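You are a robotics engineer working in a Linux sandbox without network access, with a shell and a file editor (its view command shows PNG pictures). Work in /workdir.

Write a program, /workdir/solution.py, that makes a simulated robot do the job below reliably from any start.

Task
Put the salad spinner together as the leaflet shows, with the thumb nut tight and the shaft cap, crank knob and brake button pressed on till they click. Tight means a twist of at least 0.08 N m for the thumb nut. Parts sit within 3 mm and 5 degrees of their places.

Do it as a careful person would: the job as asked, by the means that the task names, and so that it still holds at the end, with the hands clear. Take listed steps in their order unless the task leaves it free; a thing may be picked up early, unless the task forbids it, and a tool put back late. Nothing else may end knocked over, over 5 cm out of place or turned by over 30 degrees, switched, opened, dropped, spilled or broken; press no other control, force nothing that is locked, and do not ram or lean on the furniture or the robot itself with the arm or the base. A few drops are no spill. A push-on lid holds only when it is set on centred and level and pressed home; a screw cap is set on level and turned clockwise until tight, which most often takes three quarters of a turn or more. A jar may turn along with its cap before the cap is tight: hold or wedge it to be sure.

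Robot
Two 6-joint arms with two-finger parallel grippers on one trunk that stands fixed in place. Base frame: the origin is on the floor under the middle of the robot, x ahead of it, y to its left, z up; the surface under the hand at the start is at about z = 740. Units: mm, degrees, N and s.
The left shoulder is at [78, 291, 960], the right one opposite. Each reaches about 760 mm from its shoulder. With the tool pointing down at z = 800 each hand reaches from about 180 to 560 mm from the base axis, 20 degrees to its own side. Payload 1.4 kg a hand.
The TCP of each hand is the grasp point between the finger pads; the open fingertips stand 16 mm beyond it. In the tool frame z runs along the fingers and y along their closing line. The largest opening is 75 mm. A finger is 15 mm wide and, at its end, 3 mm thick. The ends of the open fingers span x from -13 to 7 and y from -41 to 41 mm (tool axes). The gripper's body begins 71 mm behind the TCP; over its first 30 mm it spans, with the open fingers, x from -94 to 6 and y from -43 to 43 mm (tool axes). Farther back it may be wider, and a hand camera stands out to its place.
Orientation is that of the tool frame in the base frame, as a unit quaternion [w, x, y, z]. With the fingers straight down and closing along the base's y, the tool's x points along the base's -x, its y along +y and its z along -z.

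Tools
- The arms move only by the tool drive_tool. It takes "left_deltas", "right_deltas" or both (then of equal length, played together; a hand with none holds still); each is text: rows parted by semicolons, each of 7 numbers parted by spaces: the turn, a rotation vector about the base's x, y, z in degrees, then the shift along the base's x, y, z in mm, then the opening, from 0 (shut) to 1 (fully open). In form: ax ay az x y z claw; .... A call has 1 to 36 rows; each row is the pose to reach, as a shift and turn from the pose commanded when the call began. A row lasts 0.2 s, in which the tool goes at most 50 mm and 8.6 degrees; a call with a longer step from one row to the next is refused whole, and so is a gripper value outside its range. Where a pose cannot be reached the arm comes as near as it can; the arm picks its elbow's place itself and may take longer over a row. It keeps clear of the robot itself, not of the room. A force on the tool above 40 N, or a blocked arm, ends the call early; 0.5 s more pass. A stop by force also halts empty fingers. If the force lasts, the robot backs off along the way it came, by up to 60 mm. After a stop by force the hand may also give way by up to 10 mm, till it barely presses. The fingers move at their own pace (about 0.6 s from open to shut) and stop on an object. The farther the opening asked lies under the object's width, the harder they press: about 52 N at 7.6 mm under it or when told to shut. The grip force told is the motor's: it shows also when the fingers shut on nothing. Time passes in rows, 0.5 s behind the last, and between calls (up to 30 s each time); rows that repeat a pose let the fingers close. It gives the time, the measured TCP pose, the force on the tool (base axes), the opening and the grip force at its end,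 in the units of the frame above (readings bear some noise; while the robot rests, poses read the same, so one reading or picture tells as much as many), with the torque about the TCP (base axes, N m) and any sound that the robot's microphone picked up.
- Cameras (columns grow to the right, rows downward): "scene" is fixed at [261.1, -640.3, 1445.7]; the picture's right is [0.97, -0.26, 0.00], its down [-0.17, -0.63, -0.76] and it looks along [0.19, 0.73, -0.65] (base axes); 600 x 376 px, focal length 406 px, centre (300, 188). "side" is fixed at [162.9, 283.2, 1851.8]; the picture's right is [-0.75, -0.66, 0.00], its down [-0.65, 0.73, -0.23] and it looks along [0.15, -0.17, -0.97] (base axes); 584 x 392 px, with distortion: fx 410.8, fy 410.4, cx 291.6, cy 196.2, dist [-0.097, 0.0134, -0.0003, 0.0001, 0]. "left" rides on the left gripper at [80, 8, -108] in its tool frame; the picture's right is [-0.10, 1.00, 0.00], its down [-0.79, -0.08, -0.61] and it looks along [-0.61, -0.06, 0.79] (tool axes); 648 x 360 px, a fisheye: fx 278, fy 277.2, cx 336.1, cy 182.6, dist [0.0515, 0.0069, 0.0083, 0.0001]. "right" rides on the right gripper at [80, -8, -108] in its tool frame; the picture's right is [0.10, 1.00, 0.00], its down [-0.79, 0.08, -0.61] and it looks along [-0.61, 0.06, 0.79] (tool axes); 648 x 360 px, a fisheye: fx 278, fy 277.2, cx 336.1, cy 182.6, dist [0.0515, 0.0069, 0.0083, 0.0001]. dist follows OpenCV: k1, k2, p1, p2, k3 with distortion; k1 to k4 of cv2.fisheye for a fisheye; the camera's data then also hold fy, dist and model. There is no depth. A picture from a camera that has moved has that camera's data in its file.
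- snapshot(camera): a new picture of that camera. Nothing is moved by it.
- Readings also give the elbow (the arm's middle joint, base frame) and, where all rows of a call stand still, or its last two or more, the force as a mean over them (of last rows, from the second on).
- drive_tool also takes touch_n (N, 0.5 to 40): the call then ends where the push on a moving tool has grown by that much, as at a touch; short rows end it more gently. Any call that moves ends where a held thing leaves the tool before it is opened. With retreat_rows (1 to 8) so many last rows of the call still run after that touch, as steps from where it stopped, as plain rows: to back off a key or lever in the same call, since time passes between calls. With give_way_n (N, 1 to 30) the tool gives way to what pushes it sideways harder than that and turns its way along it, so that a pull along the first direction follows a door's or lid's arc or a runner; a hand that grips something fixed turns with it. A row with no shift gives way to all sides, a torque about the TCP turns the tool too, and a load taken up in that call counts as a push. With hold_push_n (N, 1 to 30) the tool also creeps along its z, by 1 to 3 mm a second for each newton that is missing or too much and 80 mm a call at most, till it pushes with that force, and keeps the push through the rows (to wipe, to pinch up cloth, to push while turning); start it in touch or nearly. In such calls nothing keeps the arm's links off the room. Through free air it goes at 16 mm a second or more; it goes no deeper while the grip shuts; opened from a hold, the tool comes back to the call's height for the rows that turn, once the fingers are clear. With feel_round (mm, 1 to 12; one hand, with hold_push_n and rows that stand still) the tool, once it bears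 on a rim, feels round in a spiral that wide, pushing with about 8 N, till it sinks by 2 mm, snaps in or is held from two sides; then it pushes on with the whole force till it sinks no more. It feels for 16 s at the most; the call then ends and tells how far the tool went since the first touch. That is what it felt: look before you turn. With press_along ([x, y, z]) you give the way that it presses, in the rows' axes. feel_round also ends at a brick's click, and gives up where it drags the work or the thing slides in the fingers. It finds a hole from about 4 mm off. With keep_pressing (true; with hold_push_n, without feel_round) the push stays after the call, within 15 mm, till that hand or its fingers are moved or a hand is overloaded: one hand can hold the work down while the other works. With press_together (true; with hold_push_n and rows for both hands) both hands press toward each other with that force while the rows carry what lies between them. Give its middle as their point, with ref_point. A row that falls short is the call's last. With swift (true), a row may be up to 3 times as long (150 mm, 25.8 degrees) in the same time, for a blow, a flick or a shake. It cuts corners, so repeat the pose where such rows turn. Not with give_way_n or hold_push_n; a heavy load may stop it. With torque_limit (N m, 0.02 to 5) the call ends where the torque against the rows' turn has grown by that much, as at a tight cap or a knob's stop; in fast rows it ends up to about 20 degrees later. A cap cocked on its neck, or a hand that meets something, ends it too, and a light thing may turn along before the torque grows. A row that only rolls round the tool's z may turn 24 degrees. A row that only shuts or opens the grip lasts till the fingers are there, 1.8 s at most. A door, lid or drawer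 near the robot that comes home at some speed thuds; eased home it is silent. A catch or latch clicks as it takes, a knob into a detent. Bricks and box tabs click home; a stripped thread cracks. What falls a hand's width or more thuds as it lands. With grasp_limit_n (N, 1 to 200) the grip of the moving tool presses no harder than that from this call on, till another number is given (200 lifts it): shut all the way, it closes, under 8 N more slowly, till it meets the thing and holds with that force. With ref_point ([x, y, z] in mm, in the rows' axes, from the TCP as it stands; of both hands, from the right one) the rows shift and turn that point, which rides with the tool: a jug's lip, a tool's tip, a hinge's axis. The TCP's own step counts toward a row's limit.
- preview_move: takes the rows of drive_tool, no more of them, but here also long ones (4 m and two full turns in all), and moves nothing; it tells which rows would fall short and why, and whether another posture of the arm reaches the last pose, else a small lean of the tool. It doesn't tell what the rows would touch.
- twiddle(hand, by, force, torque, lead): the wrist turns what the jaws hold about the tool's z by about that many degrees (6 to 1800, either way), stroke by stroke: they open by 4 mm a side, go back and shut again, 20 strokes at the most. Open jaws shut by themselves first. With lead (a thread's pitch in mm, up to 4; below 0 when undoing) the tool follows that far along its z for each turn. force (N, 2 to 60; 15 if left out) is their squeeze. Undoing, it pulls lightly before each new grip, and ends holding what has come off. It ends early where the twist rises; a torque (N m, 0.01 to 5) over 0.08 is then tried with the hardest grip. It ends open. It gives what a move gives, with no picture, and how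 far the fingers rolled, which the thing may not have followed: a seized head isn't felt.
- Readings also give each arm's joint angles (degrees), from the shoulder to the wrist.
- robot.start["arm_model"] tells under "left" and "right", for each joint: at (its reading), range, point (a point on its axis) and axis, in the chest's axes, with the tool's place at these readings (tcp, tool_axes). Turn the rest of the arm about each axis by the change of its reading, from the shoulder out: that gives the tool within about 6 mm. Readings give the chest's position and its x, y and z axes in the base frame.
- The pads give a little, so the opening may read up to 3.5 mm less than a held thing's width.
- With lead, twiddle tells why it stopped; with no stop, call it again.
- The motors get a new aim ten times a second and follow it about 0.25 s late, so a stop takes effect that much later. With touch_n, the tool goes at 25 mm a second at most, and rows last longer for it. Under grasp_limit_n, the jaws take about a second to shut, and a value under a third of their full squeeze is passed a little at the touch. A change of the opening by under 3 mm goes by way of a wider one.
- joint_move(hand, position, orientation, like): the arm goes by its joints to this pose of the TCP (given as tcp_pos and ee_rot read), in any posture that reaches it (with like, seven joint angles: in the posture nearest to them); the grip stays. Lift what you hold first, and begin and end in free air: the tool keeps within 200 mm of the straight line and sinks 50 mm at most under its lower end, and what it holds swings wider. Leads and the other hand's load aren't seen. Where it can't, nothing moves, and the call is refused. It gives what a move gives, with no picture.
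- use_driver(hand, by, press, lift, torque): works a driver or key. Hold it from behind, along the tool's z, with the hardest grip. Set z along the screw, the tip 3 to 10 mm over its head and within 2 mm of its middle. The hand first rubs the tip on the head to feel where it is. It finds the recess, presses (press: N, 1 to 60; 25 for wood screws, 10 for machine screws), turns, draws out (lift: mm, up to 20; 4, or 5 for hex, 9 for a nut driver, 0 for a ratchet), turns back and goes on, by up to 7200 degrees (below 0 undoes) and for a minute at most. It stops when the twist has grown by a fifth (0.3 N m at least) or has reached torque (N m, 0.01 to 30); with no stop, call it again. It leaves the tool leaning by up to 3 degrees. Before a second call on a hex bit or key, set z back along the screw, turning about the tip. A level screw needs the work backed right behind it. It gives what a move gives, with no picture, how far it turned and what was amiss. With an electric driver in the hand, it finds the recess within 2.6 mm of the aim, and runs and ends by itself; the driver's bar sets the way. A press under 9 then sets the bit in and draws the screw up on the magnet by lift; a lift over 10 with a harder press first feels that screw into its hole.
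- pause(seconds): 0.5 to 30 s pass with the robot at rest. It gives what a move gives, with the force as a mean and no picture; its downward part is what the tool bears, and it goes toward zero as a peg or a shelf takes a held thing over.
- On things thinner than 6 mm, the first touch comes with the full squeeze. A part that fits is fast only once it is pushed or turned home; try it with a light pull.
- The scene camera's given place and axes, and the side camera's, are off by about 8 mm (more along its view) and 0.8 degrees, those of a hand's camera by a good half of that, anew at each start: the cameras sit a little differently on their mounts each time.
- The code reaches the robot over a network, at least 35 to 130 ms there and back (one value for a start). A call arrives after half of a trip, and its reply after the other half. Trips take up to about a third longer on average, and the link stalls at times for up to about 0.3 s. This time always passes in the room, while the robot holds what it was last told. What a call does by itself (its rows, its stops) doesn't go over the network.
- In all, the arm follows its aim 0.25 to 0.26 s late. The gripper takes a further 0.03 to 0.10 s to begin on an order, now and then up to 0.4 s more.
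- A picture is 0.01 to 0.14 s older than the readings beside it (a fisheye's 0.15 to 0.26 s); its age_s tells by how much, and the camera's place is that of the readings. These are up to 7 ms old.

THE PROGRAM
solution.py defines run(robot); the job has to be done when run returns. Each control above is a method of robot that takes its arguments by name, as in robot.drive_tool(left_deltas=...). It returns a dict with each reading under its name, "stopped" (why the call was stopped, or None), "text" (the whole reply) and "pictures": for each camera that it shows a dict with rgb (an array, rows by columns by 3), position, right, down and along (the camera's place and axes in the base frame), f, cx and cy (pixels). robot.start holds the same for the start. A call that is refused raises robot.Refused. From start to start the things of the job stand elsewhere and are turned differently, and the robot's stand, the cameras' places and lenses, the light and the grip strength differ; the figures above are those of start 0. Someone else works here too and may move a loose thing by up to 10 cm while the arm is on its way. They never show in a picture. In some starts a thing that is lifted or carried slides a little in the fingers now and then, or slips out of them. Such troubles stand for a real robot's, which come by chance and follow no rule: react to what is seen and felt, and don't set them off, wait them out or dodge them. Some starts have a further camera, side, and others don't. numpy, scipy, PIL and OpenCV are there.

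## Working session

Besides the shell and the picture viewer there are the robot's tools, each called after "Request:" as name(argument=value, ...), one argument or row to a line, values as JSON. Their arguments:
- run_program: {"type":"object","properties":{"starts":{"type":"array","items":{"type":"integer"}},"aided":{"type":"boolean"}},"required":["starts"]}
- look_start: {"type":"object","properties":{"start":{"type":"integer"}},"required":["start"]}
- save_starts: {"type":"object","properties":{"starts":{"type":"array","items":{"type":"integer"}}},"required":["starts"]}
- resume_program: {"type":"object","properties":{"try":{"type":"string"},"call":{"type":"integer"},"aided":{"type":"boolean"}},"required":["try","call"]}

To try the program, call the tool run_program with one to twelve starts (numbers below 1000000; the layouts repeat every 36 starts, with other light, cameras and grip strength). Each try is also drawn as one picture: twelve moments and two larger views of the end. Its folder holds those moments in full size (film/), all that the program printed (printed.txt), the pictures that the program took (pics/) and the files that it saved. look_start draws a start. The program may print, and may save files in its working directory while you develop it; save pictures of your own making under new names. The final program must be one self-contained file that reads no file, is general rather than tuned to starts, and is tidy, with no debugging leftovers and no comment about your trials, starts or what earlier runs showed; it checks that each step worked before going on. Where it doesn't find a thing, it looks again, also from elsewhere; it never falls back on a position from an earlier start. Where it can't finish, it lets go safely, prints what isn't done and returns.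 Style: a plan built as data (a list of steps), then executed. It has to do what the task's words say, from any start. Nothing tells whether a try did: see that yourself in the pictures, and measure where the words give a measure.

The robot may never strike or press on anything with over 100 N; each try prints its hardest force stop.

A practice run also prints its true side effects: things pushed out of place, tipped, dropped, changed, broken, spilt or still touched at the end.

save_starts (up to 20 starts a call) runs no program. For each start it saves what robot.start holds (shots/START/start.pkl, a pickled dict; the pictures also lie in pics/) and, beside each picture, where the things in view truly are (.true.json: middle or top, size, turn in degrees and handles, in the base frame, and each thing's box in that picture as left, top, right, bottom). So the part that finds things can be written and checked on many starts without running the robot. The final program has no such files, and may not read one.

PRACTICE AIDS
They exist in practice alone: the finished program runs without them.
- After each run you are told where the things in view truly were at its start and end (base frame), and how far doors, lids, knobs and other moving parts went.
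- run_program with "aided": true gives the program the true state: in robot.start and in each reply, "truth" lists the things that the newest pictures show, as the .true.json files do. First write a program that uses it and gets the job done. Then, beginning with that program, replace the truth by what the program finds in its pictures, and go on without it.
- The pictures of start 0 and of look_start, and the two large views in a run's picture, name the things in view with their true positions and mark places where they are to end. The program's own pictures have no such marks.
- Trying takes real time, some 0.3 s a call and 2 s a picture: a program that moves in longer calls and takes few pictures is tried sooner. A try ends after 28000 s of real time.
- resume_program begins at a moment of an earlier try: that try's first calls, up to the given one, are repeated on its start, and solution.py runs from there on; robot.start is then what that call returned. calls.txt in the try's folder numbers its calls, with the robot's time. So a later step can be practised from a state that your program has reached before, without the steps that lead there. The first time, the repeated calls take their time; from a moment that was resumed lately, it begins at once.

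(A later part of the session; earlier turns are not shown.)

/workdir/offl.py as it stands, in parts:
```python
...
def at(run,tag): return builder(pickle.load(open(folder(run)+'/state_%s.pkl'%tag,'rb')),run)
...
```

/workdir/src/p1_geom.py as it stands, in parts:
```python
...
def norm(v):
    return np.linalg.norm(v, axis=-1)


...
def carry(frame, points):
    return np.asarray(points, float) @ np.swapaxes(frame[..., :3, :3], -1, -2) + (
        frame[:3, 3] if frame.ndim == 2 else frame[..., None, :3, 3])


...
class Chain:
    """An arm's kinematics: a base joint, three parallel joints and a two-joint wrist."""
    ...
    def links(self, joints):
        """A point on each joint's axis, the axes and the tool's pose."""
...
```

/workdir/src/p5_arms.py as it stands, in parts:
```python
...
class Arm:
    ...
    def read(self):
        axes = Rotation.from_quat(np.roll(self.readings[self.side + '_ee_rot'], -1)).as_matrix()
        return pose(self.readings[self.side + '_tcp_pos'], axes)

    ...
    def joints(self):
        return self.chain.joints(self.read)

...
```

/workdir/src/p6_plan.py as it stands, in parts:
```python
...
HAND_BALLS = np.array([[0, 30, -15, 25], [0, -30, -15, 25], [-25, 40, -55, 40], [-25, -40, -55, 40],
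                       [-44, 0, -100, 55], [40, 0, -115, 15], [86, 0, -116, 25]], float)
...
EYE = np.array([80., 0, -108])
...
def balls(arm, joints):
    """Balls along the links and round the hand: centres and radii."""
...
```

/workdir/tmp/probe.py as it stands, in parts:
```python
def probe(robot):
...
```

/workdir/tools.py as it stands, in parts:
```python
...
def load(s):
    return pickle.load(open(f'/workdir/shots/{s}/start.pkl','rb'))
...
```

```bash
cd /workdir && cat src/p4*.py src/dev.py offl.py lg.sh ed.py
```

```text
# ---------------------------------------------------------------- finding things

SIDES = ('left', 'right')
STRAY, STRAY_RANGE = np.array([.14, .09, .09, .1, .1, .1]), 25.
COLOUR = {'bowl': 'tinted', 'basket': 'green', 'disc': 'yellow', 'lid': 'white', 'wheel': 'red', 'gear': 'red',
          'cap': 'green', 'nut': 'black', 'knob': 'white', 'button': 'orange'}
LARGE = ('lid', 'disc', 'basket', 'bowl')
SMALL = ('wheel', 'gear', 'cap', 'nut', 'knob', 'button')
TOOTHED, TUMBLING = ('wheel', 'gear'), SMALL[1:]
CELL = 3.
# For the search from above: the height of the part's mark, and (inner radius, outer radius, weight) of rings.
PATTERN = {
    'lid': (11, [(0, 88, 1), (102, 118, -1)]), 'disc': (10, [(0, 72, 1), (88, 104, -1)]),
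    'basket': (45, [(0, 65, 1), (105, 125, -1)]), 'bowl': (1, [(57, 74, 1), (25, 48, -.6), (88, 100, -.4)]),
    'wheel': (10, [(0, 27, 1), (43, 52, -1)]), 'gear': (8, [(0, 11, 1), (22, 30, -1)]),
    'cap': (9, [(0, 8, 1), (19, 26, -1)]), 'nut': (9, [(0, 10, 1), (20, 27, -1)]),
    'knob': (31, [(0, 7, 1), (15, 22, -1)]), 'button': (8, [(0, 10, 1), (21, 28, -1)])}


def window(inner, outer):
    half = int(outer / CELL) + 1
    distance = CELL * np.hypot(*np.ogrid[-half:half + 1, -half:half + 1])
    inside = ((distance >= inner) & (distance <= outer)).astype(np.float32)
    return inside / inside.sum()


class World:
    """Where the parts are and how the arms' readings err."""

    def __init__(self):
        self.belief, self.bodies, self.stances = Belief(), {}, {}
        self.count, self.gains = 0, {side: np.ones(3) for side in SIDES}
        for side in SIDES:
            self.belief.reset((side, 'mount'), [3, 3, 5.5, .35, .35, .35])
            self.belief.reset((side, 'zero'), np.full(6, 1.8))
            self.belief.reset((side, 'base'), np.full(3, 6.))
            self.belief.reset((side, 'sag'), [0, .03, .04, .3, .35, .3], [0, .055, .02, .5, .7, .5])

    def note(self, stances):
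        """Takes note of the arms' postures for a picture."""
        for side, stance in stances.items():
            earlier = self.stances.get(side)
            way = 1e3 if earlier is None else norm(stance.joints - earlier.joints)
            if way < .15:
                stance.stray = earlier.stray
            else:
                self.count += 1
                stance.stray = 'stray', self.count
                if earlier is None:
                    self.belief.reset(stance.stray, STRAY)
                else:
                    self.belief.follow(stance.stray, earlier.stray, .93 * math.exp(-way / STRAY_RANGE), STRAY)
            self.stances[side] = stance
        return dict(self.stances)

    def accept(self, fit):
        self.belief = fit.belief
        for name, body in self.bodies.items():
            body.rest = body.rest @ nudge(self.belief[name])
            self.belief.mean[self.belief.at[name]] = 0
        current = [stance.stray for stance in self.stances.values()]
        for key in [k for k in self.belief.at if k[0] == 'stray' and k[1] < self.count - 4 and k not in current]:
            self.belief.drop(key)

    def put(self, name, rest, spread, carrier=None):
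        self.bodies[name] = Body(carrier, rest)
        self.belief.reset(name, spread)

    def frame(self, name):
        """The pose of a thing that is not held."""
        body = self.bodies[name]
        return body.rest if body.carrier is None else self.frame(body.carrier) @ body.rest

    def middle(self, name):
        return carry(self.frame(name), Z * SHAPES[name].height / 2)

    def root(self, name):
        carrier = self.bodies[name].carrier
        return self.root(carrier) if carrier in self.bodies else carrier or name

    def group(self, root):
        return [name for name in self.bodies if self.root(name) == root]

    def sight(self, picture, belief=None):
        return Sight(picture, self.bodies, belief or self.belief)

    def fit(self, pictures, names, reaches=(6, 4, 2.5, 1.5, 1.5)):
        names = [name for name in names if name != 'bowl' or self.group(name) == [name]]
        return fit_outlines(pictures, self.bodies, self.belief, names, reaches)

    def overhead(self, pictures, colour, xs, ys, heights, but):
        """For each picture, a colour's map on a level surface, and where nothing known hides it."""
        cells = grid(xs, ys)
        points = np.c_[cells, heights(cells)]
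        for picture in pictures:
            sight = self.sight(picture)
            coarse = grid(range(0, picture.rgb.shape[0], 4), range(0, picture.rgb.shape[1], 4))[:, ::-1]
            depths = sight.cast(coarse, but)[0].reshape(-(-picture.rgb.shape[0] // 4), -1)
            depths = cv2.erode(np.minimum(depths, 5e3).astype(np.float32), np.ones((3, 3)))
            spots, away = sight.project(points), norm(points - sight.eye)
            seen = picture.contains(spots) & (pixels(depths, spots / 4) > away - 3)
            sharpness = np.clip((sight.eye[2] - points[:, 2]) / away * (400 / away) ** 2, 0, 2)
            like = pixels(likeness(colour, picture.rgb).astype(np.float32), spots)
            yield [a.reshape(len(xs), -1).astype(np.float32) for a in (like * seen, seen, sharpness)]

    def ground(self, places, lid_counts=False):
        """The height of the board, the table or the mounted lid at these places."""
        if 'board' not in self.bodies:
            return np.full(places.shape[:-1], BOARD_TOP)
        x, y = np.moveaxis(places[..., :2] - self.bodies['board'].rest[:2, 3], -1, 0)
        heights = np.where((x > BOARD_FRONT) & (abs(y) < BOARD_SIDE), BOARD_TOP, TABLE_TOP)
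        if lid_counts and self.bodies['lid'].carrier == 'bowl':
            top = carry(self.frame('lid'), 11 * Z)
            return np.where(norm(places[..., :2] - top[:2]) < 90, top[2], heights)
        return heights

    def search(self, name, pictures, around=None, within=150.):
        """The likeliest places of a part as (score, foot), best first."""
        lift, but = PATTERN[name][0], [name, 'board']
        if name in LARGE and name in self.bodies and self.root(name) == 'bowl':
            lift += self.frame(name)[2, 3] - BOARD_TOP
            but += self.group('bowl')
        low, high = np.array([150., -640]), np.array([780., 680])
        if 'board' in self.bodies:
            board = self.bodies['board'].rest[:2, 3]
            low, high = board + [TABLE_FRONT - 5, -600], board + [190, 600]
        if around is not None:
            low, high = np.maximum(low, around[:2] - within), np.minimum(high, around[:2] + within)
        border = PATTERN[name][1][-1][1]
        xs, ys = (np.arange(a - border, b + border, CELL) for a, b in zip(low, high))
        total, weights = 0, .3
        for like, seen, sharpness in self.overhead(pictures, COLOUR[name], xs, ys,
                                                   lambda cells: self.ground(cells, name in SMALL) + lift, but):
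            score, covered = 0, 1
            for inner, outer, weight in PATTERN[name][1]:
                area = cv2.filter2D(seen, -1, window(inner, outer))
                score = score + weight * cv2.filter2D(like, -1, window(inner, outer)) / np.maximum(area, .02)
                covered = covered * ramp(area, *((.3, .9) if weight > 0 else (0, .3)))
            total, weights = total + score * covered * sharpness, weights + covered * sharpness
        score, cells = (total / weights).ravel(), grid(xs, ys)
        score[((cells < low) | (cells > high)).any(1)] = 0
        found = []
        for _ in range(3):
            best = cells[score.argmax()]
            found.append((score.max(), np.r_[best, self.ground(best, name in SMALL)]))
            score[norm(cells - best) < border] = 0
        return found

    def amount(self, pictures, colour, points, but, belief=None):
        """The mean likeness at points (any shape, the last but one axis is averaged) where they are in view."""
        total, count = 0, 1e-6
        for picture in pictures:
            sight = self.sight(picture, belief)
            flat = points.reshape(-1, 3)
            spots = sight.project(flat)
            seen = picture.contains(spots) & (sight.cast(spots, but)[0] > norm(flat - sight.eye) - 3)
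            like = likeness(colour, pixels(picture.rgb, spots))
            total = total + (like * seen).reshape(points.shape[:-1]).sum(-1)
            count = count + seen.reshape(points.shape[:-1]).sum(-1)
        return total / count

    def find_handle(self, pictures, frame):
        """The lid's pose with the turn that its green handle shows."""
        yaws = np.arange(0, 360, 3)
        patch = grid((-6, 0, 6), range(-30, 31, 10), (26, 35)) + [*HANDLE, 0]
        options = frame @ pose(axes=about(Z, yaws))
        green = self.amount(pictures, 'green', carry(options, patch), ['lid'])
        return options[(green + np.roll(green, 3) + np.roll(green, -3)).argmax()]

    def find_pin(self, pictures, frame):
        """The wheel's pose with the turn that its metal pin shows."""
        options = frame @ pose(axes=about(Z, np.arange(26) * 360 / 26))
        top, stem = (carry(options, np.concatenate([ring(1.5, 5, z) for z in heights]) + [*CRANK_PIN, 0])
                     for heights in ((24,), (14, 17, 20)))
        return options[(self.amount(pictures, 'white', top, ['wheel'])
                        - self.amount(pictures, 'red', stem, ['wheel'])).argmax()]

    def find_mount(self, picture):
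        """A first guess of how the camera sits, from the outlines of the fingers."""
        sight, key = self.sight(picture), (picture.side, 'mount')
        steps = grid(np.arange(-9, 9.1, .75), np.arange(-9, 9.1, .75), np.arange(-15, 15.1, 1.5))
        dark, score = np.log(picture.rgb.max(-1) + 8), 0
        for way in FINGERS:
            points, _, normals, _ = sight.outline((picture.side, way))
            points = carry(sight.to_camera @ sight.frame((picture.side, way))[0], points)
            spots = picture.project(points - steps[:, None])
            step = pixels(dark, spots + 1.5 * normals) - pixels(dark, spots - 1.5 * normals)
            score = score + np.clip(step, -.5, .5).sum(1)
        return key, steps, score

    def find_board(self, pictures):
        """The board's place from its front and side edges, near the bowl that stands on it."""
        guess = self.bodies['bowl'].rest[:3, 3] * [1, 1, 0] + [-45, 0, BOARD_TOP]
        self.put('board', pose(guess), [3, 3, 0, 0, 0, .2])
        points, _, _, outward = SHAPES['board'].edges[SHAPES['board'].colours == 'light'].transpose(1, 0, 2)
        steps = np.arange(-120, 120, 1.5)
        for axis in (X, Y):
            edge, score = abs(outward @ axis) > .5, 0
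            for picture in pictures:
                sight = self.sight(picture)
                trial = points[edge] + guess + steps[:, None, None] * axis
                spots = [sight.project(trial + way * outward[edge]) for way in (-2, 2)]
                inside, outside = (np.log(pixels(picture.rgb, s)[..., 2] + 8) for s in spots)
                score = score + (np.clip(inside - outside, -.3, .3) * picture.contains(spots[0])).sum(1)
            guess = guess + axis * steps[(score * np.exp(-(steps / 150) ** 2)).argmax()]
        self.put('board', pose(guess), [3, 3, 0, 0, 0, .2])

    def calibrate(self, pictures):
        """Finds the large parts in pictures from many postures, and with them the arms' errors."""
        fingers = list(product(SIDES, FINGERS))
        for side in SIDES:
            guesses = [self.find_mount(p) for p in pictures if p.side == side]
            key, steps, _ = guesses[0]
            self.belief.mean[self.belief.at[key][:3]] = steps[sum(score for _, _, score in guesses).argmax()]
        for name in LARGE:
            score, foot = self.search(name, pictures)[0]
            if score < .1:
                raise Trouble(f'the {name} is not to be seen')
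            lean = 5 if name in ('lid', 'disc') else 0
            self.put(name, pose(foot), [15, 15, lean + .2, lean + .1, lean + .1, 8 * (name == 'lid')])
        self.bodies['lid'].rest = self.find_handle(pictures, self.bodies['lid'].rest)
        prior = self.belief
        self.belief = self.fit(pictures, fingers, (2.5, 1.5)).belief
        self.belief = self.fit(pictures, LARGE, (24, 20, 16, 12, 8, 6, 4, 3)).belief
        lid = self.sight(pictures[0]).frame('lid')[0]
        self.bodies['lid'].rest = self.find_handle(pictures, lid) @ inverse(nudge(self.belief['lid']))
        self.find_board(pictures)
        prior.reset('board', self.belief.spread('board'))
        fit = fit_outlines(pictures, self.bodies, prior, fingers + ['board', *LARGE], (4, 3, 2, 1.5, 1.5),
                           self.belief.mean)
        if min(fit.share(name) for name in LARGE) < .25:
            raise Trouble('the pictures do not agree')
        self.accept(fit)
        self.balance(pictures)
        return fit

    def balance(self, pictures):
        """Takes each camera's colour cast out, by the colour of the board."""
        points = carry(self.bodies['board'].rest, grid(range(-150, 100, 20), range(-400, 400, 20), [0]))
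        for side in SIDES:
            own, colours = [p for p in pictures if p.side == side], []
            for picture in own:
                sight = self.sight(picture)
                spots = sight.project(points)
                colours += list(pixels(picture.rgb, spots[picture.contains(spots) & (sight.cast(spots)[1] == 'wood')]))
            cast = np.log(np.array(colours) + 8) - WOOD
            gains = np.exp(-np.median(cast - cast[:, 1:2], axis=0))
            self.gains[side] *= gains
            for picture in own:
                picture.rgb *= gains

    def rests(self, name, foot):
        """The ways in which a part may rest near a place, as (pose, spread, handicap)."""
        shape, around = SHAPES[name], ring(SHAPES[name].radius + 12, 16)
        levels = self.ground(foot + around) if foot[2] < 800 else foot[2:]
        phases = about(Z, np.arange(3) * shape.period / 3) if name in TOOTHED else [np.eye(3)]
        twist = min(shape.period / 5, 8)
        options = [(pose(np.r_[foot[:2], level], axes), [8, 8, .3, .3, .3, twist], 0)
                   for level in set(levels) for axes in phases]

        def tipped(way, tilt, height, spread, phase=np.eye(3)):
            axes = about(Z, way) @ about(Y, tilt) @ about(Z, -way * (name == 'lid')) @ phase
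            options.append((pose(np.r_[foot[:2], height] - axes[:, 2] * shape.height / 2, axes), spread, .05))

        if len(set(levels)) > 1:
            downhill = 90 * round(heading(around[levels == TABLE_TOP].mean(0)) / 90)
            for tilt, phase in product((20, 45) if name in TUMBLING else (400 / shape.radius,), phases):
                tipped(downhill, tilt, 748 + shape.height / 2, [8, 8, 4, 8, 8, twist], phase)
        for way, level in product(range(0, 180, 30) if name in TUMBLING else (), set(levels)):
            tipped(way, 90, level + shape.radius, [1, 8, 8, 12, 2, 2 * twist])
        return options

    def choose(self, name, pictures, options, carrier=None, reach=10, along=()):
        """Sets a part to the option that fits best. Returns that fit, and its lead over other tilts."""
        reaches, trials = [r for r in (24, 20, 16, 10, 8, 6, 4) if r <= reach] + [2.5, 2, 1.5, 1.5], []
        for rest, spread, handicap in options:
            self.put(name, rest, spread, carrier)
            fit = self.fit(pictures, {name, *along}, reaches)
            axis = (rest @ nudge(fit.belief[name]))[:3, 2]
            trials.append((fit.share(name, *along) - handicap, axis, self.bodies[name], fit))
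        score, axis, self.bodies[name], fit = max(trials, key=lambda trial: trial[0])
        return fit, score - max((trial[0] for trial in trials if abs(trial[1] @ axis) < .92), default=0)

    def upside_down(self, name, pictures):
        """Whether the hole, which is in the foot alone, shows at the end that is taken for the top."""
        shape, evidence = SHAPES[name], 0
        for picture, (height, way) in product(pictures, ((0, -1), (shape.height, 1))):
            sight = self.sight(picture)
            frame = sight.frame(name)[0]
            points = carry(frame, np.r_[ring(1.4, 12, height), ring(.68 * shape.radius, 12, height)])
            spots, towards = sight.project(points), sight.eye - points[0]
            seen = picture.contains(spots) & (sight.cast(spots, [name])[0] > norm(towards) - 8)
            if seen[:12].all() and seen[12:].sum() > 5:
                level = np.log(pixels(picture.rgb, spots).max(-1) + 4)
                darker = np.median(level[12:][seen[12:]]) - np.median(level[:12])
                view = ramp(way * unit(towards) @ frame[:3, 2], .25, .6) * min(1, 200 / norm(towards)) ** 4
                evidence += way * view * (np.clip(darker, 0, .8) - .3)
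        return evidence > 0

    def turn_to(self, name, frame):
        """Gives a part another pose of the same outline."""
        body, at = self.bodies[name], self.belief.at[name]
        change = inverse(self.frame(name)) @ frame
        body.rest, step = body.rest @ change, np.eye(len(self.belief.mean))
        step[np.ix_(at, at)] = np.linalg.solve(motions(change), motions(np.eye(4)))
        self.belief.cov = step @ self.belief.cov @ step.T

    def turn_over(self, name):
        self.turn_to(name, self.frame(name) @ pose(Z * SHAPES[name].height, about(X, 180)))




# ================================================================ development harness (not part of the final program)
import pickle, time, os, traceback, functools, glob
np.set_printoptions(precision=1, suppress=True, linewidth=220)
FULL={'bowl':'spinner bowl','basket':'spinner basket','disc':'drive disc','lid':'spinner lid','wheel':'crank wheel','gear':'small gear','cap':'shaft cap','nut':'thumb nut','knob':'crank knob','button':'brake button','board':'spinner board'}
class D:
    log=None; n=0; truth={}; B=None; t0=time.time(); pics=0; calls=[]; sim=0; cpu=0
def L(*a):
    print('[%d %ds]'%(D.n,time.time()-D.t0),*[('%.2f'%x if isinstance(x,(float,np.floating)) else x) for x in a],file=D.log,flush=True)
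def tr(n):
    t=D.truth.get(FULL[n]); return '' if t is None else 'T%s y%d t%d'%([int(x) for x in t['centre']],t['yaw'],t['tilt'])
def est(n):
    T=D.B.frame(n); return '%s E%s y%.0f t%.1f %s'%(n,carry(T,Z*SHAPES[n].height/2),heading(T[:3,0]),tilt_of(T[:3,2]),tr(n))
class Proxy:
    def __init__(s,r): s.r=r; s.start=r.start; s.Refused=r.Refused
    def __getattr__(s,name):
        def f(**kw):
            D.n+=1
            try: r=getattr(s.r,name)(**kw)
            except s.r.Refused as e: L('REFUSED',name,e); raise
            for t in r.get('truth',[]): D.truth[t['name']]=t
            ex=[l for l in r['text'].split('\n') if not l.startswith(('time','left_','right_','chest','left joints','right joints','taken'))]
            if ex: L('  reply',ex)
            D.calls.append((D.n,name,kw,{k:v for k,v in r.items() if k not in('pictures','text')}))
            return r
        return f
def wrap(cls,name,after=None,before=None):
    f=getattr(cls,name)
    @functools.wraps(f)
    def g(self,*a,**k):
        if before: before(self,*a,**k)
        r=f(self,*a,**k)
        if after: after(self,r,*a,**k)
        return r
    setattr(cls,name,g)
def draw(W,pictures,belief,tag):
    for p in pictures:
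        S=W.sight(p,belief); k=2; im=(255*(cv2.resize(p.rgb,None,fx=k,fy=k,interpolation=cv2.INTER_CUBIC).clip(0,255)/255)**.8).astype(np.uint8)
        for n in list(W.bodies)+[(p.side,1),(p.side,-1)]:
            P,uv,nm,c=S.outline(n)
            if not len(P): continue
            off,w=p.edges(uv,nm,c,1.5)
            for (u,v),o,ww in zip(uv,off,w): cv2.circle(im,(int(((u+.5)*k-.5)*16),int(((v+.5)*k-.5)*16)),14,(0,255,255) if ww>.15 and abs(o)<.8 else (255,0,255),-1,cv2.LINE_AA,4)
        cv2.imwrite('o%04d_%s.jpg'%(p.n,p.side),im[...,::-1],[1,88])
def state(B):
    W=B.world
    return dict(mean=W.belief.mean.copy(),cov=W.belief.cov.copy(),at=dict(W.belief.at),bodies={n:(b.carrier,b.rest.copy()) for n,b in W.bodies.items()},count=W.count,gains=W.gains,
      stances={h:(s.read,s.width,s.stray) for h,s in W.stances.items()},unsure=set(B.unsure),parked=[a.side for a in B.parked],truth=dict(D.truth),n=D.n,
      readings={k:v for k,v in B.arms[0].readings.items() if k!='pictures'},arms=[{k:v for k,v in a.__dict__.items() if k not in('robot','world','chain','readings')} for a in B.arms])
def restore(B,s):
    W=B.world; W.belief.mean,W.belief.cov,W.belief.at=s['mean'],s['cov'],s['at']; W.bodies={n:Body(*b) for n,b in s['bodies'].items()}; W.count=s['count']; W.gains=s['gains']
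    B.arms[0].readings.update(s['readings'])
    for a,d in zip(B.arms,s['arms']): a.__dict__.update(d)
    W.stances={h:Stance(h,B.arms[SIDES.index(h)].chain,*v) for h,v in s['stances'].items()}; B.unsure=s['unsure']; B.parked={a for a in B.arms if a.side in s['parked']}; D.truth=s['truth']; D.n=s['n']
def first(run):
    k=run.split('start')[-1]
    return pickle.load(open((glob.glob('/workdir/runs/*_start%s/first.pkl'%k)+['/workdir/shots/%s/start.pkl'%k])[0],'rb'))
def checkpoint(B,tag):
    pickle.dump(state(B),open('state_%s.pkl'%tag,'wb')); L('== checkpoint',tag,'call',D.n)
def on_picture(B,p,arm,data=None):
    p.n=D.n; D.pics+=1; raw=data or arm.readings['pictures'][arm.side]
    pickle.dump(dict(pic=raw,side=arm.side,state=state(B)),open('p%04d_%s.pkl'%(D.n,arm.side),'wb'))
def shares(f): return ' '.join('%s:%.2f/%d'%(n if isinstance(n,str) else 'f',f.share(n),e) for n,e in f.expected.items() if e>6)
def install():
    wrap(Builder,'picture',on_picture)
    wrap(Builder,'update',lambda B,f,P,*a:(L('  update',[p.side[0] for p in P],shares(f)),draw(B.world,P,None,'')))
    wrap(World,'calibrate',lambda W,f,P:(L('calibrated',shares(f)),draw(W,P,None,'')))
    wrap(World,'choose',lambda W,r,n,P,*a,**k:(L('  choose',n,r[0].share(n),'lead',r[1]),len(P)<5 and draw(W,P,r[0].belief,'')))
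    wrap(World,'search',lambda W,r,n,P,*a,**k:L('  search',n,len(P),[(round(float(s),2),f.round()) for s,f in r[:2]]) if len(P)>3 or r[0][0]<.6 else None)
    wrap(World,'turn_over',lambda W,r,n:L('  turned over',n))
    wrap(Builder,'get_bearings',lambda B,r:[L('  ',est(n)) for n in B.world.bodies])
    wrap(Builder,'carry_out',None,lambda B,s:checkpoint(B,s.part))
    wrap(Builder,'tighten',None,lambda B,s:(checkpoint(B,'tighten'),setattr(D,'step',s)))
    wrap(Builder,'locate',lambda B,r,n:L('located',est(n)))
    def mv(B,r,step):
        m,last=r; T=m.goal@m.grasp; P=B.world.frame(step.part)@m.grasp
        L('move',step.part,m.arm.side,'last' if last else 'relay','cost',m.cost,'site',m.site.point,'pick',m.arm.joints_for(P).round(),'pitch %.0f'%tilt_of(-P[:3,2]),'goal',m.goal[:3,3].round(),m.arm.joints_for(T).round(),'pitch %.0f tilt %.0f yaw %.0f'%(tilt_of(-T[:3,2]),tilt_of(m.goal[:3,2]),heading(m.goal[:3,0])))
    wrap(Builder,'choose_move',mv)
    wrap(Builder,'take',lambda B,r,n,m:L('took',est(n),'w',m.arm.width))
    wrap(Builder,'see_in_hand',lambda B,r,s,P:(L('  in hand',est(s.part),'miss',(B.frame(s.part)-B.seat(s))[:3,3],'|',est(s.host)),draw(B.world,P,None,'')))
    wrap(Builder,'check',lambda B,r,s,P:L('checked',est(s.part)))
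    wrap(Builder,'sink',None,lambda B,a,s,h:setattr(D,'step',s))
    wrap(Arm,'settle',lambda a,r,t,tol:L('  settled',(a.tool-t)[:3,3],'trim',np.array2string(a.trim,precision=2)))
    wrap(Arm,'set_fingers',lambda a,r,o,**k:L('  fingers',o,a.width,'tool',a.tool[:3,3]) if k and a.held is None and not getattr(D,'quiet',0) else None)
    def pr(a,r,force,rows=10,path=None,**k):
        if not getattr(D,'quiet',0): L('  press',force,k,'turn' if path is not None else '','off',(D.B.frame(D.step.part)-D.B.seat(D.step))[:3,3],'F',r[a.side+'_contact_force'],'w',a.width,tr(D.step.part))
    wrap(Arm,'press',pr)
    Builder.note=lambda B,t,s,d,f:L('  stroke',t,s,'dragged',d,'above',B.above_seat(PLAN_NUT),'share',f.share('nut'),est('nut'),est('lid'),'T',[B.arms[0].readings[h+'_torque'][2] for h in SIDES])
    wrap(Builder,'watch',lambda B,r,a,*x:L('  watch',len(r),B.other(a).tool[:3,3],B.other(a).joints.round()))
    wrap(Room,'strokes',lambda R,r,*a:L('  strokes',R.arm.side,r[0],r[1] is not None and ((len(r[1])-1)*6,'pitch %.0f'%tilt_of(-r[1][0,:3,2]))))
    init=Trouble.__init__
    def trouble(s,*a):
        init(s,*a); L('TROUBLE',*a); D.troubles+=1
        if D.troubles>MAXT: raise RuntimeError('too many troubles')
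    Trouble.__init__=trouble
final_run=run; PLAN_NUT=PLAN[6]
def run(robot):
    D.log=open('log.txt','w'); D.t0=time.time(); D.n=0; D.calls=[]; D.pics=0; D.troubles=0; D.truth={t['name']:t for t in robot.start.get('truth',[])}
    if not getattr(D,'installed',0): install(); D.installed=1
    P=Proxy(robot); init=Builder.__init__; plan=list(PLAN); bearings=Builder.get_bearings
    def start(B,r):
        D.B=B
        if RESUME:
            s=pickle.load(open('/workdir/runs/%s/state_%s.pkl'%RESUME,'rb')); P.start=first(RESUME[0]); init(B,P); restore(B,s)
        else: init(B,r); pickle.dump(r.start,open('first.pkl','wb'))
    Builder.__init__=start
    names=[s.part for s in PLAN]
    if UNTIL: del PLAN[names.index(UNTIL)+1:]
    if RESUME:
        Builder.get_bearings=lambda B:None; del PLAN[:names.index('nut' if RESUME[1]=='tighten' else RESUME[1])]
    try: (EXPERIMENT or final_run)(P)
    except Exception: traceback.print_exc(); traceback.print_exc(file=D.log)
    finally:
        Builder.__init__=init; PLAN[:]=plan; Builder.get_bearings=bearings
        pickle.dump(D.calls,open('calls.pkl','wb')); L('END pics',D.pics,'cpu',time.process_time()); print('calls',D.n,'pics',D.pics,'real %ds'%(time.time()-D.t0))
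RESUME=None; UNTIL=None; MAXT=3; EXPERIMENT=None
# offline access to a run's pictures and states
import sys,pickle,glob,numpy as np
src=''.join(open(f).read() for f in sorted(glob.glob('/workdir/src/p*.py')))+open('/workdir/src/dev.py').read()
exec(compile(src,'sol','exec'))
D.log=sys.stdout
class Fake:
    Refused=ValueError
def folder(run): return glob.glob('/workdir/runs/%s*'%run)[0]
def builder(s,run):
    r=Fake(); r.start=first(folder(run)); B=Builder(r); restore(B,s); D.B=B; return B
def at(run,tag): return builder(pickle.load(open(folder(run)+'/state_%s.pkl'%tag,'rb')),run)
def pic(run,n,B=None):
    d=pickle.load(open(glob.glob(folder(run)+'/p%04d_*.pkl'%n)[0],'rb')); B2=builder(d['state'],run)
    p=Picture(d['pic'],d['side'],dict(B2.world.stances),B2.arms[SIDES.index(d['side'])].mount,B2.world.gains[d['side']]); p.n=n
    return B2,p
def show(W,pics,belief=None,crop=None,k=2,dots=True):
    ims=[]
    for p in pics:
        S=W.sight(p,belief); im=(255*(cv2.resize(p.rgb,None,fx=k,fy=k,interpolation=cv2.INTER_CUBIC).clip(0,255)/255)**.8).astype(np.uint8)
        for n in (list(W.bodies)+[(p.side,1),(p.side,-1)])*dots:
            P,uv,nm,c=S.outline(n)
            if not len(P): continue
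            off,w=p.edges(uv,nm,c,1.5)
            for (u,v),o,ww in zip(uv,off,w): cv2.circle(im,(int(((u+.5)*k-.5)*16),int(((v+.5)*k-.5)*16)),20,(0,255,255) if ww>.15 and abs(o)<.8 else (255,0,255),-1,cv2.LINE_AA,4)
        if crop is not None:
            u,v=(S.project(np.array(crop,float)[None])[0]*k).astype(int); im=cv2.getRectSubPix(im,(600,450),(float(u),float(v)))
        ims.append(im)
    return ims
def sheet(ims,cols=3):
    while len(ims)%cols and len(ims)>cols: ims.append(0*ims[0])
    cv2.imwrite('/workdir/tmp/v.png',np.vstack([np.hstack(ims[i:i+cols]) for i in range(0,len(ims),cols)])[...,::-1])

def pics(run,*ns):
    B,p=pic(run,ns[-1]); P=[pic(run,n)[1] for n in ns[:-1]]+[p]
    return B,P
#!/bin/bash
# ./lg.sh RUN [grep -v pattern]
f=$(ls -d /workdir/runs/$1* | head -1)/log.txt
grep -Ev "${2:-^$}" $f | sed -E 's/ f:[0-9.]+\/[0-9]+//g; s/  +/ /g; s/\[ /[/g; s/array//g' | cut -c1-${3:-230}
def sub(f,a,b):
    f='/workdir/src/'+f; import glob; f=glob.glob(f+'*')[0]
    s=open(f).read(); assert s.count(a)==1,(f,s.count(a),a); open(f,'w').write(s.replace(a,b))
def span(f,a,b,new):
    f='/workdir/src/'+f; import glob; f=glob.glob(f+'*')[0]
    s=open(f).read(); assert s.count(a)==1,(f,s.count(a),a); i=s.index(a); j=s.index(b,i+len(a)) if b else len(s); open(f,'w').write(s[:i]+new+s[j:])
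```

```bash
cd /workdir && cat > tmp/pb.py <<'EOF'
exec(open('/workdir/offl.py').read())
import re
B=at('023','nut'); A=B.arms[0]; R=B.arms[1]
P=pickle.load(open('tmp/probe.pkl','rb'))
print(len(P))
body=P[:330]
rows=[]
for T,jl,jr,t in body:
    j=A.chain.joints(T)
    pts,_,tool=A.chain.links(j)
    eye=carry(T,EYE)
    fail='body' in t
    other = (not fail) and 'in reach' not in t
    rows.append((fail,other,T[:3,3],eye,pts[5],j,t))
for f,o,p,e,w,j,t in rows:
    if f: print('F',p.round(),'eye',e.round(),'wr',w.round(),j.round(),re.findall(r'short by (\S+ mm)',t))
print(sum(r[1] for r in rows))
print([r[6] for r in rows if r[0]][0])
EOF
python3 tmp/pb.py
```

```text
500
F [152. 109. 788.] eye [ 85. 160. 893.] wr [182.  87. 956.] [ 60.  12. 140.  26.  91.  23.] ['71.0 mm']
F [276. 533. 787.] eye [192. 442. 836.] wr [242. 496. 951.] [-47.  13. 144.  -9.  90.  -0.] ['34.0 mm']
F [177. 366. 834.] eye [ 60. 423. 867.] wr [113. 397. 991.] [-62. -30. 163.  45.  51. -87.] ['153.0 mm']
F [153. 356. 935.] eye [  90.  258. 1002.] wr [ 139.  334. 1105.] [-24. -52. 144.  68. 103.  32.] ['4.0 mm']
F [154. 262. 814.] eye [125. 205. 932.] wr [184. 322. 972.] [-10. -17. 162.  40.  83.  53.] ['78.0 mm']
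F [188. 381. 790.] eye [ 95. 349. 882.] wr [201. 386. 961.] [-31.  -8. 160.  19.  88. -12.] ['135.0 mm']
F [237. 286. 930.] eye [115. 263. 981.] wr [ 189.  277. 1095.] [ 10. -42. 145.  48. 101.  18.] ['15.0 mm']
F [212. 258. 803.] eye [235. 356. 891.] wr [210. 251. 975.] [ 18. -11. 157.  33.  78. -85.] ['21.0 mm']
F [166. 229. 808.] eye [117. 210. 932.] wr [242. 259. 959.] [ 13.   4. 150.  38.  82.  33.] ['38.0 mm']
F [289. 319. 789.] eye [172. 277. 840.] wr [243. 302. 954.] [ -1.  -5. 163.  -8. 100.  16.] ['23.0 mm']
F [290. 155. 801.] eye [165. 161. 850.] wr [239. 157. 966.] [ 39.   3. 151.  -0. 108.  31.] ['12.0 mm']
F [184. 339. 852.] eye [190. 214. 900.] wr [ 187.  288. 1016.] [  6. -26. 155.  56. 122.  99.] ['39.0 mm']
F [176. 288. 832.] eye [112. 320. 946.] wr [226. 263. 995.] [ 13. -10. 151.  43.  91. -14.] ['68.0 mm']
F [193. 283. 773.] eye [178. 352. 888.] wr [206. 227. 935.] [ 27.   3. 159.  21.  94. -50.] ['58.0 mm']
F [166. 119. 845.] eye [ 84. 207. 907.] wr [ 143.  144. 1014.] [ 62. -21. 155.  21.  97.  14.] ['37.0 mm']
F [151. 323. 946.] eye [ 26. 361. 980.] wr [  84.  343. 1104.] [-62. -58. 144.  85.  52. -76.] ['81.0 mm']
F [150. 299. 839.] eye [ 75. 268. 946.] wr [ 188.  315. 1006.] [ -7. -26. 157.  48.  90.  16.] ['64.0 mm']
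F [208. 351. 895.] eye [ 90. 334. 957.] wr [ 174.  346. 1064.] [-22. -43. 152.  46.  84. -12.] ['74.0 mm']
F [153. -35. 838.] eye [ 62.  48. 892.] wr [ 120.   -6. 1004.] [ 79.  12. 127.  16. 107.  33.] ['68.0 mm']
F [153. 438. 884.] eye [ 70. 357. 952.] wr [ 135.  421. 1054.] [-58. -35. 151.  42.  85. -12.] ['131.0 mm']
F [159. -16. 791.] eye [185. 102. 848.] wr [167.  22. 958.] [ 69.  17. 134.   5.  75. -31.] ['109.0 mm']
F [172. 252. 792.] eye [167. 380. 834.] wr [170. 313. 953.] [ -7. -17. 168.  32.  55. -95.] ['73.0 mm']
F [284. 447. 836.] eye [179. 368. 862.] wr [221. 400. 989.] [-32. -14. 161.  -9.  94.   4.] ['4.0 mm']
F [150. 482. 847.] eye [138. 350. 869.] wr [142. 399. 997.] [-50. -38. 168.  11. 113.  26.] ['142.0 mm']
F [163. 237. 821.] eye [ 35. 226. 860.] wr [100. 232. 981.] [ 60. -50. 172.  41. 123.  60.] ['44.0 mm']
F [167. 176. 841.] eye [249. 248. 920.] wr [ 173.  181. 1013.] [ 46. -16. 150.  47.  72. -92.] ['41.0 mm']
F [161.   8. 789.] eye [207.  56. 906.] wr [116. -38. 949.] [ 81.  31. 113.  40.  96. -53.] ['105.0 mm']
F [179. 424. 846.] eye [148. 376. 968.] wr [ 221.  488. 1001.] [-49.   8. 132.  52.  89.   7.] ['55.0 mm']
F [ 178. -147.  864.] eye [172. -37. 941.] wr [ 177. -135. 1036.] [ 75.  38.  80.  44.  86. -11.] ['34.0 mm']
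F [210. 421. 813.] eye [ 96. 385. 874.] wr [177. 411. 982.] [-44. -18. 162.  12.  79. -24.] ['146.0 mm']
F [160. 316. 773.] eye [143. 366. 896.] wr [186. 239. 924.] [ 26.   4. 163.  22. 100. -45.] ['93.0 mm']
F [152. 547. 804.] eye [ 36. 502. 856.] wr [107. 529. 969.] [-79.   4. 147.  12.  64. -53.] ['262.0 mm']
F [245. 300. 772.] eye [155. 202. 790.] wr [186. 235. 920.] [ 27.   1. 170.  -6. 133.  68.] ['63.0 mm']
F [ 174. -126.  850.] eye [  72. -100.  934.] wr [ 174. -126. 1022.] [ 75.  40.  80.  53. 103.  60.] ['18.0 mm']
F [212. 165. 803.] eye [153. 261. 875.] wr [203. 180. 974.] [ 40.  -8. 157.  12.  83. -17.] ['21.0 mm']
F [173. -27. 864.] eye [209.  43. 973.] wr [ 152.  -68. 1030.] [ 76.  28.  97.  56.  90. -41.] ['23.0 mm']
F [197. 495. 950.] eye [104. 400. 967.] wr [ 134.  431. 1097.] [-60. -41. 147.  29.  79. -10.] ['86.0 mm']
F [219. 272. 817.] eye [142. 296. 924.] wr [259. 259. 983.] [ 12.  -1. 146.  34.  90.  -6.] ['15.0 mm']
F [208. 429. 843.] eye [ 81. 399. 872.] wr [135. 412. 997.] [-56. -34. 166.  16.  63. -35.] ['157.0 mm']
F [219. 189. 776.] eye [238. 316. 816.] wr [228. 252. 936.] [ 16.   3. 159.  13.  54. -81.] ['21.0 mm']
0
[30 12s]   reply ["left hand would fall short: row 1 (row 1: the arm would meet the robot's body; short by 71.0 mm and 10.0 degrees; no clear posture reaches the last pose from here)"]
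```

```bash
cd /workdir && cat >> tmp/pb.py <<'EOF'
print('----')
F=np.array([r[0] for r in rows]); J=np.array([r[5] for r in rows]); T=np.array([b[0] for b in body])
C=carry(T,HAND_BALLS[:,:3]); rad=HAND_BALLS[:,3]
print(A.chain.points, A.chain.base)
own=(norm(C[...,:2]-A.chain.base[:2])-rad).min(1)
xmin=(C[...,0]-rad).min(1)
for th in (100,110,120,130,140,150):
  for xt in (0,100,120,140,150,160):
    m=(own<th)|(xmin<xt)
    print(th,xt,'missed',(F&~m).sum(),'false',(~F&m).sum())
for i in np.argsort(-own*F)[:12]: print(own[i].round(),xmin[i].round(),T[i,:3,3].round(),J[i].round())
print('ok ones')
for i in [i for i in np.argsort(own) if not F[i]][:14]: print(own[i].round(),xmin[i].round(),T[i,:3,3].round(),J[i].round())
print('other')
for T,jl,jr,t in P[330:]:
    j=A.chain.joints(T); jr=np.array(jr); jr6=jr[Chain.USED] if len(jr)==7 else jr
    c,r=balls(A,j); c2,r2=balls(R,jr6)
    d=norm(c[:,None]-c2[None])-r[:,None]-r2[None]
    i=np.unravel_index(d.argmin(),d.shape)
    if 'in reach' not in t or d.min()<10: print(d.min().round(),i,'in reach' in t,re.findall(r'\((row 1: .{0,70})',t))
EOF
python3 tmp/pb.py | sed -n '/----/,$p' | sed 's/np.int64//g' | head -150
```

```text
----
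[[  60.1  299.9  919.1]
 [  80.1  299.9  960. ]
 [  80.1  299.9 1224. ]
 [ 325.1  299.9 1284. ]
 [ 325.1  299.9 1210. ]
 [ 325.1  299.9 1210. ]] [ 60.1 299.9   0. ]
100 0 missed 13 false 29
100 100 missed 5 false 65
100 120 missed 5 false 78
100 140 missed 3 false 97
100 150 missed 1 false 116
100 160 missed 1 false 132
110 0 missed 11 false 39
110 100 missed 3 false 74
110 120 missed 3 false 86
110 140 missed 2 false 103
110 150 missed 1 false 119
110 160 missed 1 false 134
120 0 missed 9 false 51
120 100 missed 2 false 83
120 120 missed 2 false 91
120 140 missed 1 false 106
120 150 missed 1 false 122
120 160 missed 1 false 137
130 0 missed 9 false 66
130 100 missed 2 false 96
130 120 missed 2 false 104
130 140 missed 1 false 118
130 150 missed 1 false 132
130 160 missed 1 false 144
140 0 missed 9 false 80
140 100 missed 2 false 107
140 120 missed 2 false 114
140 140 missed 1 false 126
140 150 missed 1 false 139
140 160 missed 1 false 150
150 0 missed 8 false 96
150 100 missed 1 false 119
150 120 missed 1 false 124
150 140 missed 1 false 136
150 150 missed 1 false 147
150 160 missed 1 false 157
372.0 40.0 [ 174. -126.  850.] [ 75.  40.  80.  53. 103.  60.]
322.0 98.0 [ 178. -147.  864.] [ 75.  38.  80.  44.  86. -11.]
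268.0 86.0 [173. -27. 864.] [ 76.  28.  97.  56.  90. -41.]
251.0 67.0 [161.   8. 789.] [ 81.  31. 113.  40.  96. -53.]
221.0 30.0 [153. -35. 838.] [ 79.  12. 127.  16. 107.  33.]
203.0 80.0 [159. -16. 791.] [ 69.  17. 134.   5.  75. -31.]
176.0 2.0 [152. 547. 804.] [-79.   4. 147.  12.  64. -53.]
159.0 160.0 [276. 533. 787.] [-47.  13. 144.  -9.  90.  -0.]
144.0 131.0 [290. 155. 801.] [ 39.   3. 151.  -0. 108.  31.]
113.0 55.0 [152. 109. 788.] [ 60.  12. 140.  26.  91.  23.]
112.0 141.0 [219. 189. 776.] [ 16.   3. 159.  13.  54. -81.]
102.0 146.0 [284. 447. 836.] [-32. -14. 161.  -9.  94.   4.]
ok ones
27.0 83.0 [230. 252. 997.] [  8. -47. 134.  57.  77. -17.]
37.0 66.0 [151. 362. 926.] [-20. -55. 147.  66. 109.  39.]
45.0 54.0 [180. 257. 948.] [ 54. -35. 138.  82. 129.  99.]
49.0 47.0 [201. 421. 963.] [-50. -43. 139.  52.  73. -25.]
49.0 98.0 [256. 385. 980.] [-26. -41. 137.  45.  86.  -5.]
52.0 96.0 [194. 295. 884.] [-32. -35. 153.  62.  49. -91.]
54.0 103.0 [226. 260. 891.] [  8. -35. 150.  44.  77. -29.]
58.0 88.0 [168. 373. 968.] [-31. -34. 130.  79. 106.  72.]
64.0 103.0 [206. 319. 945.] [-37. -31. 138.  76.  50. -94.]
68.0 70.0 [185. 131. 979.] [ 55. -24. 124.  59.  94.  11.]
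69.0 117.0 [220. 138. 970.] [ 40. -38. 139.  40.  79. -13.]
70.0 108.0 [186. 128. 943.] [ 53. -24. 132.  50.  85. -11.]
71.0 118.0 [222. 315. 985.] [ -9. -22. 120.  75.  94.  30.]
71.0 124.0 [291. 356. 895.] [-17. -39. 159.  14.  83.  -7.]
other
-57.0 ((10), (12)) False ['row 1: the arm would meet the other arm; short by 259.0 mm and 41.0 degrees; ']
-63.0 ((12), (12)) False ['row 1: the arm would meet the other arm; short by 161.0 mm and 82.0 degrees; ']
-5.0 ((12), (14)) True []
-38.0 ((6), (5)) False ['row 1: the arm would meet the other arm; short by 156.0 mm and 115.0 degrees;']
-23.0 ((12), (14)) True []
-17.0 ((11), (14)) True []
-5.0 ((12), (14)) False ['row 1: the arm would meet the other arm; short by 67.0 mm and 22.0 degrees; n']
-52.0 ((7), (7)) False ['row 1: the arm would meet the other arm; short by 190.0 mm and 59.0 degrees; ']
-46.0 ((12), (14)) False ['row 1: the arm would meet the other arm; short by 112.0 mm and 64.0 degrees; ']
-23.0 ((9), (13)) False ['row 1: the arm would meet the other arm; short by 98.0 mm and 26.0 degrees; n']
-53.0 ((12), (4)) False ['row 1: the arm would meet the other arm; short by 171.0 mm and 55.0 degrees; ']
-37.0 ((12), (14)) False ['row 1: the arm would meet the other arm; short by 74.0 mm and 27.0 degrees; n']
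-19.0 ((11), (10)) False ['row 1: the arm would meet the other arm; short by 70.0 mm and 18.0 degrees; n']
-61.0 ((6), (6)) False ['row 1: the arm would meet the other arm; short by 149.0 mm and 34.0 degrees; ']
-19.0 ((7), (4)) False ['row 1: the arm would meet the other arm; short by 125.0 mm and 75.0 degrees; ']
-28.0 ((7), (13)) False ['row 1: the arm would meet the other arm; short by 179.0 mm and 74.0 degrees; ']
6.0 ((14), (14)) True []
-10.0 ((10), (14)) False ['row 1: the arm would meet the other arm; short by 27.0 mm and 25.0 degrees; n']
1.0 ((12), (14)) False ['row 1: the arm would meet the other arm; short by 144.0 mm and 33.0 degrees; ']
-22.0 ((7), (4)) False ['row 1: the arm would meet the other arm; short by 157.0 mm and 23.0 degrees; ']
-3.0 ((11), (10)) False ['row 1: the arm would meet the other arm; short by 60.0 mm and 9.0 degrees; no']
-49.0 ((12), (12)) False ['row 1: the arm would meet the other arm; short by 119.0 mm and 67.0 degrees; ']
-63.0 ((12), (11)) False ['row 1: the arm would meet the other arm; short by 242.0 mm and 73.0 degrees; ']
-77.0 ((7), (7)) False ['row 1: the arm would meet the other arm; short by 151.0 mm and 52.0 degrees; ']
-48.0 ((12), (14)) False ['row 1: the arm would meet the other arm; short by 114.0 mm and 17.0 degrees; ']
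-25.0 ((10), (14)) True []
-43.0 ((12), (14)) False ['row 1: the arm would meet the other arm; short by 12.0 mm and 2.0 degrees; no']
-64.0 ((12), (10)) False ['row 1: the arm would meet the other arm; short by 177.0 mm and 45.0 degrees; ']
-51.0 ((7), (7)) False ['row 1: the arm would meet the other arm; short by 197.0 mm and 85.0 degrees; ']
-26.0 ((14), (10)) True []
-49.0 ((11), (8)) False ['row 1: the arm would meet the other arm; short by 139.0 mm and 31.0 degrees; ']
-20.0 ((10), (10)) False ['row 1: the arm would meet the other arm; short by 89.0 mm and 38.0 degrees; n']
2.0 ((14), (14)) True []
-71.0 ((12), (12)) False ['row 1: the arm would meet the other arm; short by 200.0 mm and 28.0 degrees; ']
10.0 ((11), (10)) True []
-14.0 ((13), (10)) False ['row 1: the arm would meet the other arm; short by 228.0 mm and 35.0 degrees; ']
-81.0 ((6), (7)) False ['row 1: the arm would meet the other arm; short by 254.0 mm and 49.0 degrees; ']
-29.0 ((12), (14)) False ['row 1: the arm would meet the other arm; short by 96.0 mm and 9.0 degrees; no']
-63.0 ((7), (12)) False ['row 1: the arm would meet the other arm; short by 247.0 mm and 29.0 degrees; ']
-12.0 ((12), (7)) False ['row 1: the arm would meet the other arm; short by 56.0 mm and 20.0 degrees; n']
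-90.0 ((12), (12)) False ['row 1: the arm would meet the other arm; short by 183.0 mm and 21.0 degrees; ']
-54.0 ((6), (5)) False ['row 1: the arm would meet the other arm; short by 197.0 mm and 85.0 degrees; ']
-56.0 ((12), (12)) False ['row 1: the arm would meet the other arm; short by 131.0 mm and 35.0 degrees; ']
-20.0 ((12), (10)) False ['row 1: the arm would meet the other arm; short by 91.0 mm and 28.0 degrees; n']
-72.0 ((7), (4)) False ['row 1: the arm would meet the other arm; short by 180.0 mm and 93.0 degrees; ']
-43.0 ((12), (10)) False ['row 1: the arm would meet the other arm; short by 156.0 mm and 30.0 degrees; ']
13.0 ((13), (14)) False ['row 1: the arm would meet the other arm; short by 28.0 mm and 6.0 degrees; no']
-3.0 ((14), (10)) True []
-66.0 ((12), (12)) False ['row 1: the arm would meet the other arm; short by 127.0 mm and 9.0 degrees; n']
-47.0 ((11), (14)) False ['row 1: the arm would meet the other arm; short by 55.0 mm and 16.0 degrees; n']
-41.0 ((10), (13)) False ['row 1: the arm would meet the other arm; short by 101.0 mm and 101.0 degrees;']
-77.0 ((12), (11)) False ['row 1: the arm would meet the other arm; short by 198.0 mm and 40.0 degrees; ']
0.0 ((12), (14)) True []
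-49.0 ((11), (12)) False ['row 1: the arm would meet the other arm; short by 95.0 mm and 27.0 degrees; n']
-54.0 ((6), (4)) False ['row 1: the arm would meet the other arm; short by 214.0 mm and 54.0 degrees; ']
-48.0 ((12), (10)) False ['row 1: the arm would meet the other arm; short by 177.0 mm and 67.0 degrees; ']
-46.0 ((12), (7)) False ['row 1: the arm would meet the other arm; short by 143.0 mm and 16.0 degrees; ']
-63.0 ((11), (12)) False ['row 1: the arm would meet the other arm; short by 171.0 mm and 31.0 degrees; ']
-10.0 ((10), (14)) False ['row 1: the arm would meet the other arm; short by 95.0 mm and 23.0 degrees; n']
-52.0 ((12), (12)) False ['row 1: the arm would meet the other arm; short by 130.0 mm and 30.0 degrees; ']
-23.0 ((7), (14)) False ['row 1: the arm would meet the other arm; short by 128.0 mm and 76.0 degrees; ']
-32.0 ((12), (14)) False ['row 1: the arm would meet the other arm; short by 73.0 mm and 16.0 degrees; n']
-44.0 ((12), (13)) False ['row 1: the arm would meet the other arm; short by 134.0 mm and 35.0 degrees; ']
-49.0 ((12), (10)) False ['row 1: the arm would meet the other arm; short by 189.0 mm and 42.0 degrees; ']
-10.0 ((12), (14)) True []
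-59.0 ((6), (6)) False ['row 1: the arm would meet the other arm; short by 253.0 mm and 39.0 degrees; ']
-41.0 ((11), (14)) False ['row 1: the arm would meet the other arm; short by 56.0 mm and 14.0 degrees; n']
-52.0 ((5), (5)) False ['row 1: the arm would meet the other arm; short by 226.0 mm and 115.0 degrees;']
-62.0 ((12), (12)) False ['row 1: the arm would meet the other arm; short by 175.0 mm and 28.0 degrees; ']
-10.0 ((11), (14)) True []
6.0 ((14), (8)) True []
-99.0 ((12), (12)) False ['row 1: the arm would meet the other arm; short by 198.0 mm and 54.0 degrees; ']
-49.0 ((11), (10)) False ['row 1: the arm would meet the other arm; short by 203.0 mm and 45.0 degrees; ']
-40.0 ((6), (5)) False ['row 1: the arm would meet the other arm; short by 171.0 mm and 42.0 degrees; ']
-62.0 ((12), (14)) False ['row 1: the arm would meet the other arm; short by 96.0 mm and 40.0 degrees; n']
-16.0 ((6), (4)) False ['row 1: the arm would meet the other arm; short by 180.0 mm and 54.0 degrees; ']
-14.0 ((7), (5)) False ['row 1: the arm would meet the other arm; short by 136.0 mm and 78.0 degrees; ']
5.0 ((11), (12)) False ['row 1: the arm would meet the other arm; short by 11.0 mm and 3.0 degrees; no']
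-52.0 ((12), (13)) False ['row 1: the arm would meet the other arm; short by 97.0 mm and 14.0 degrees; n']
```

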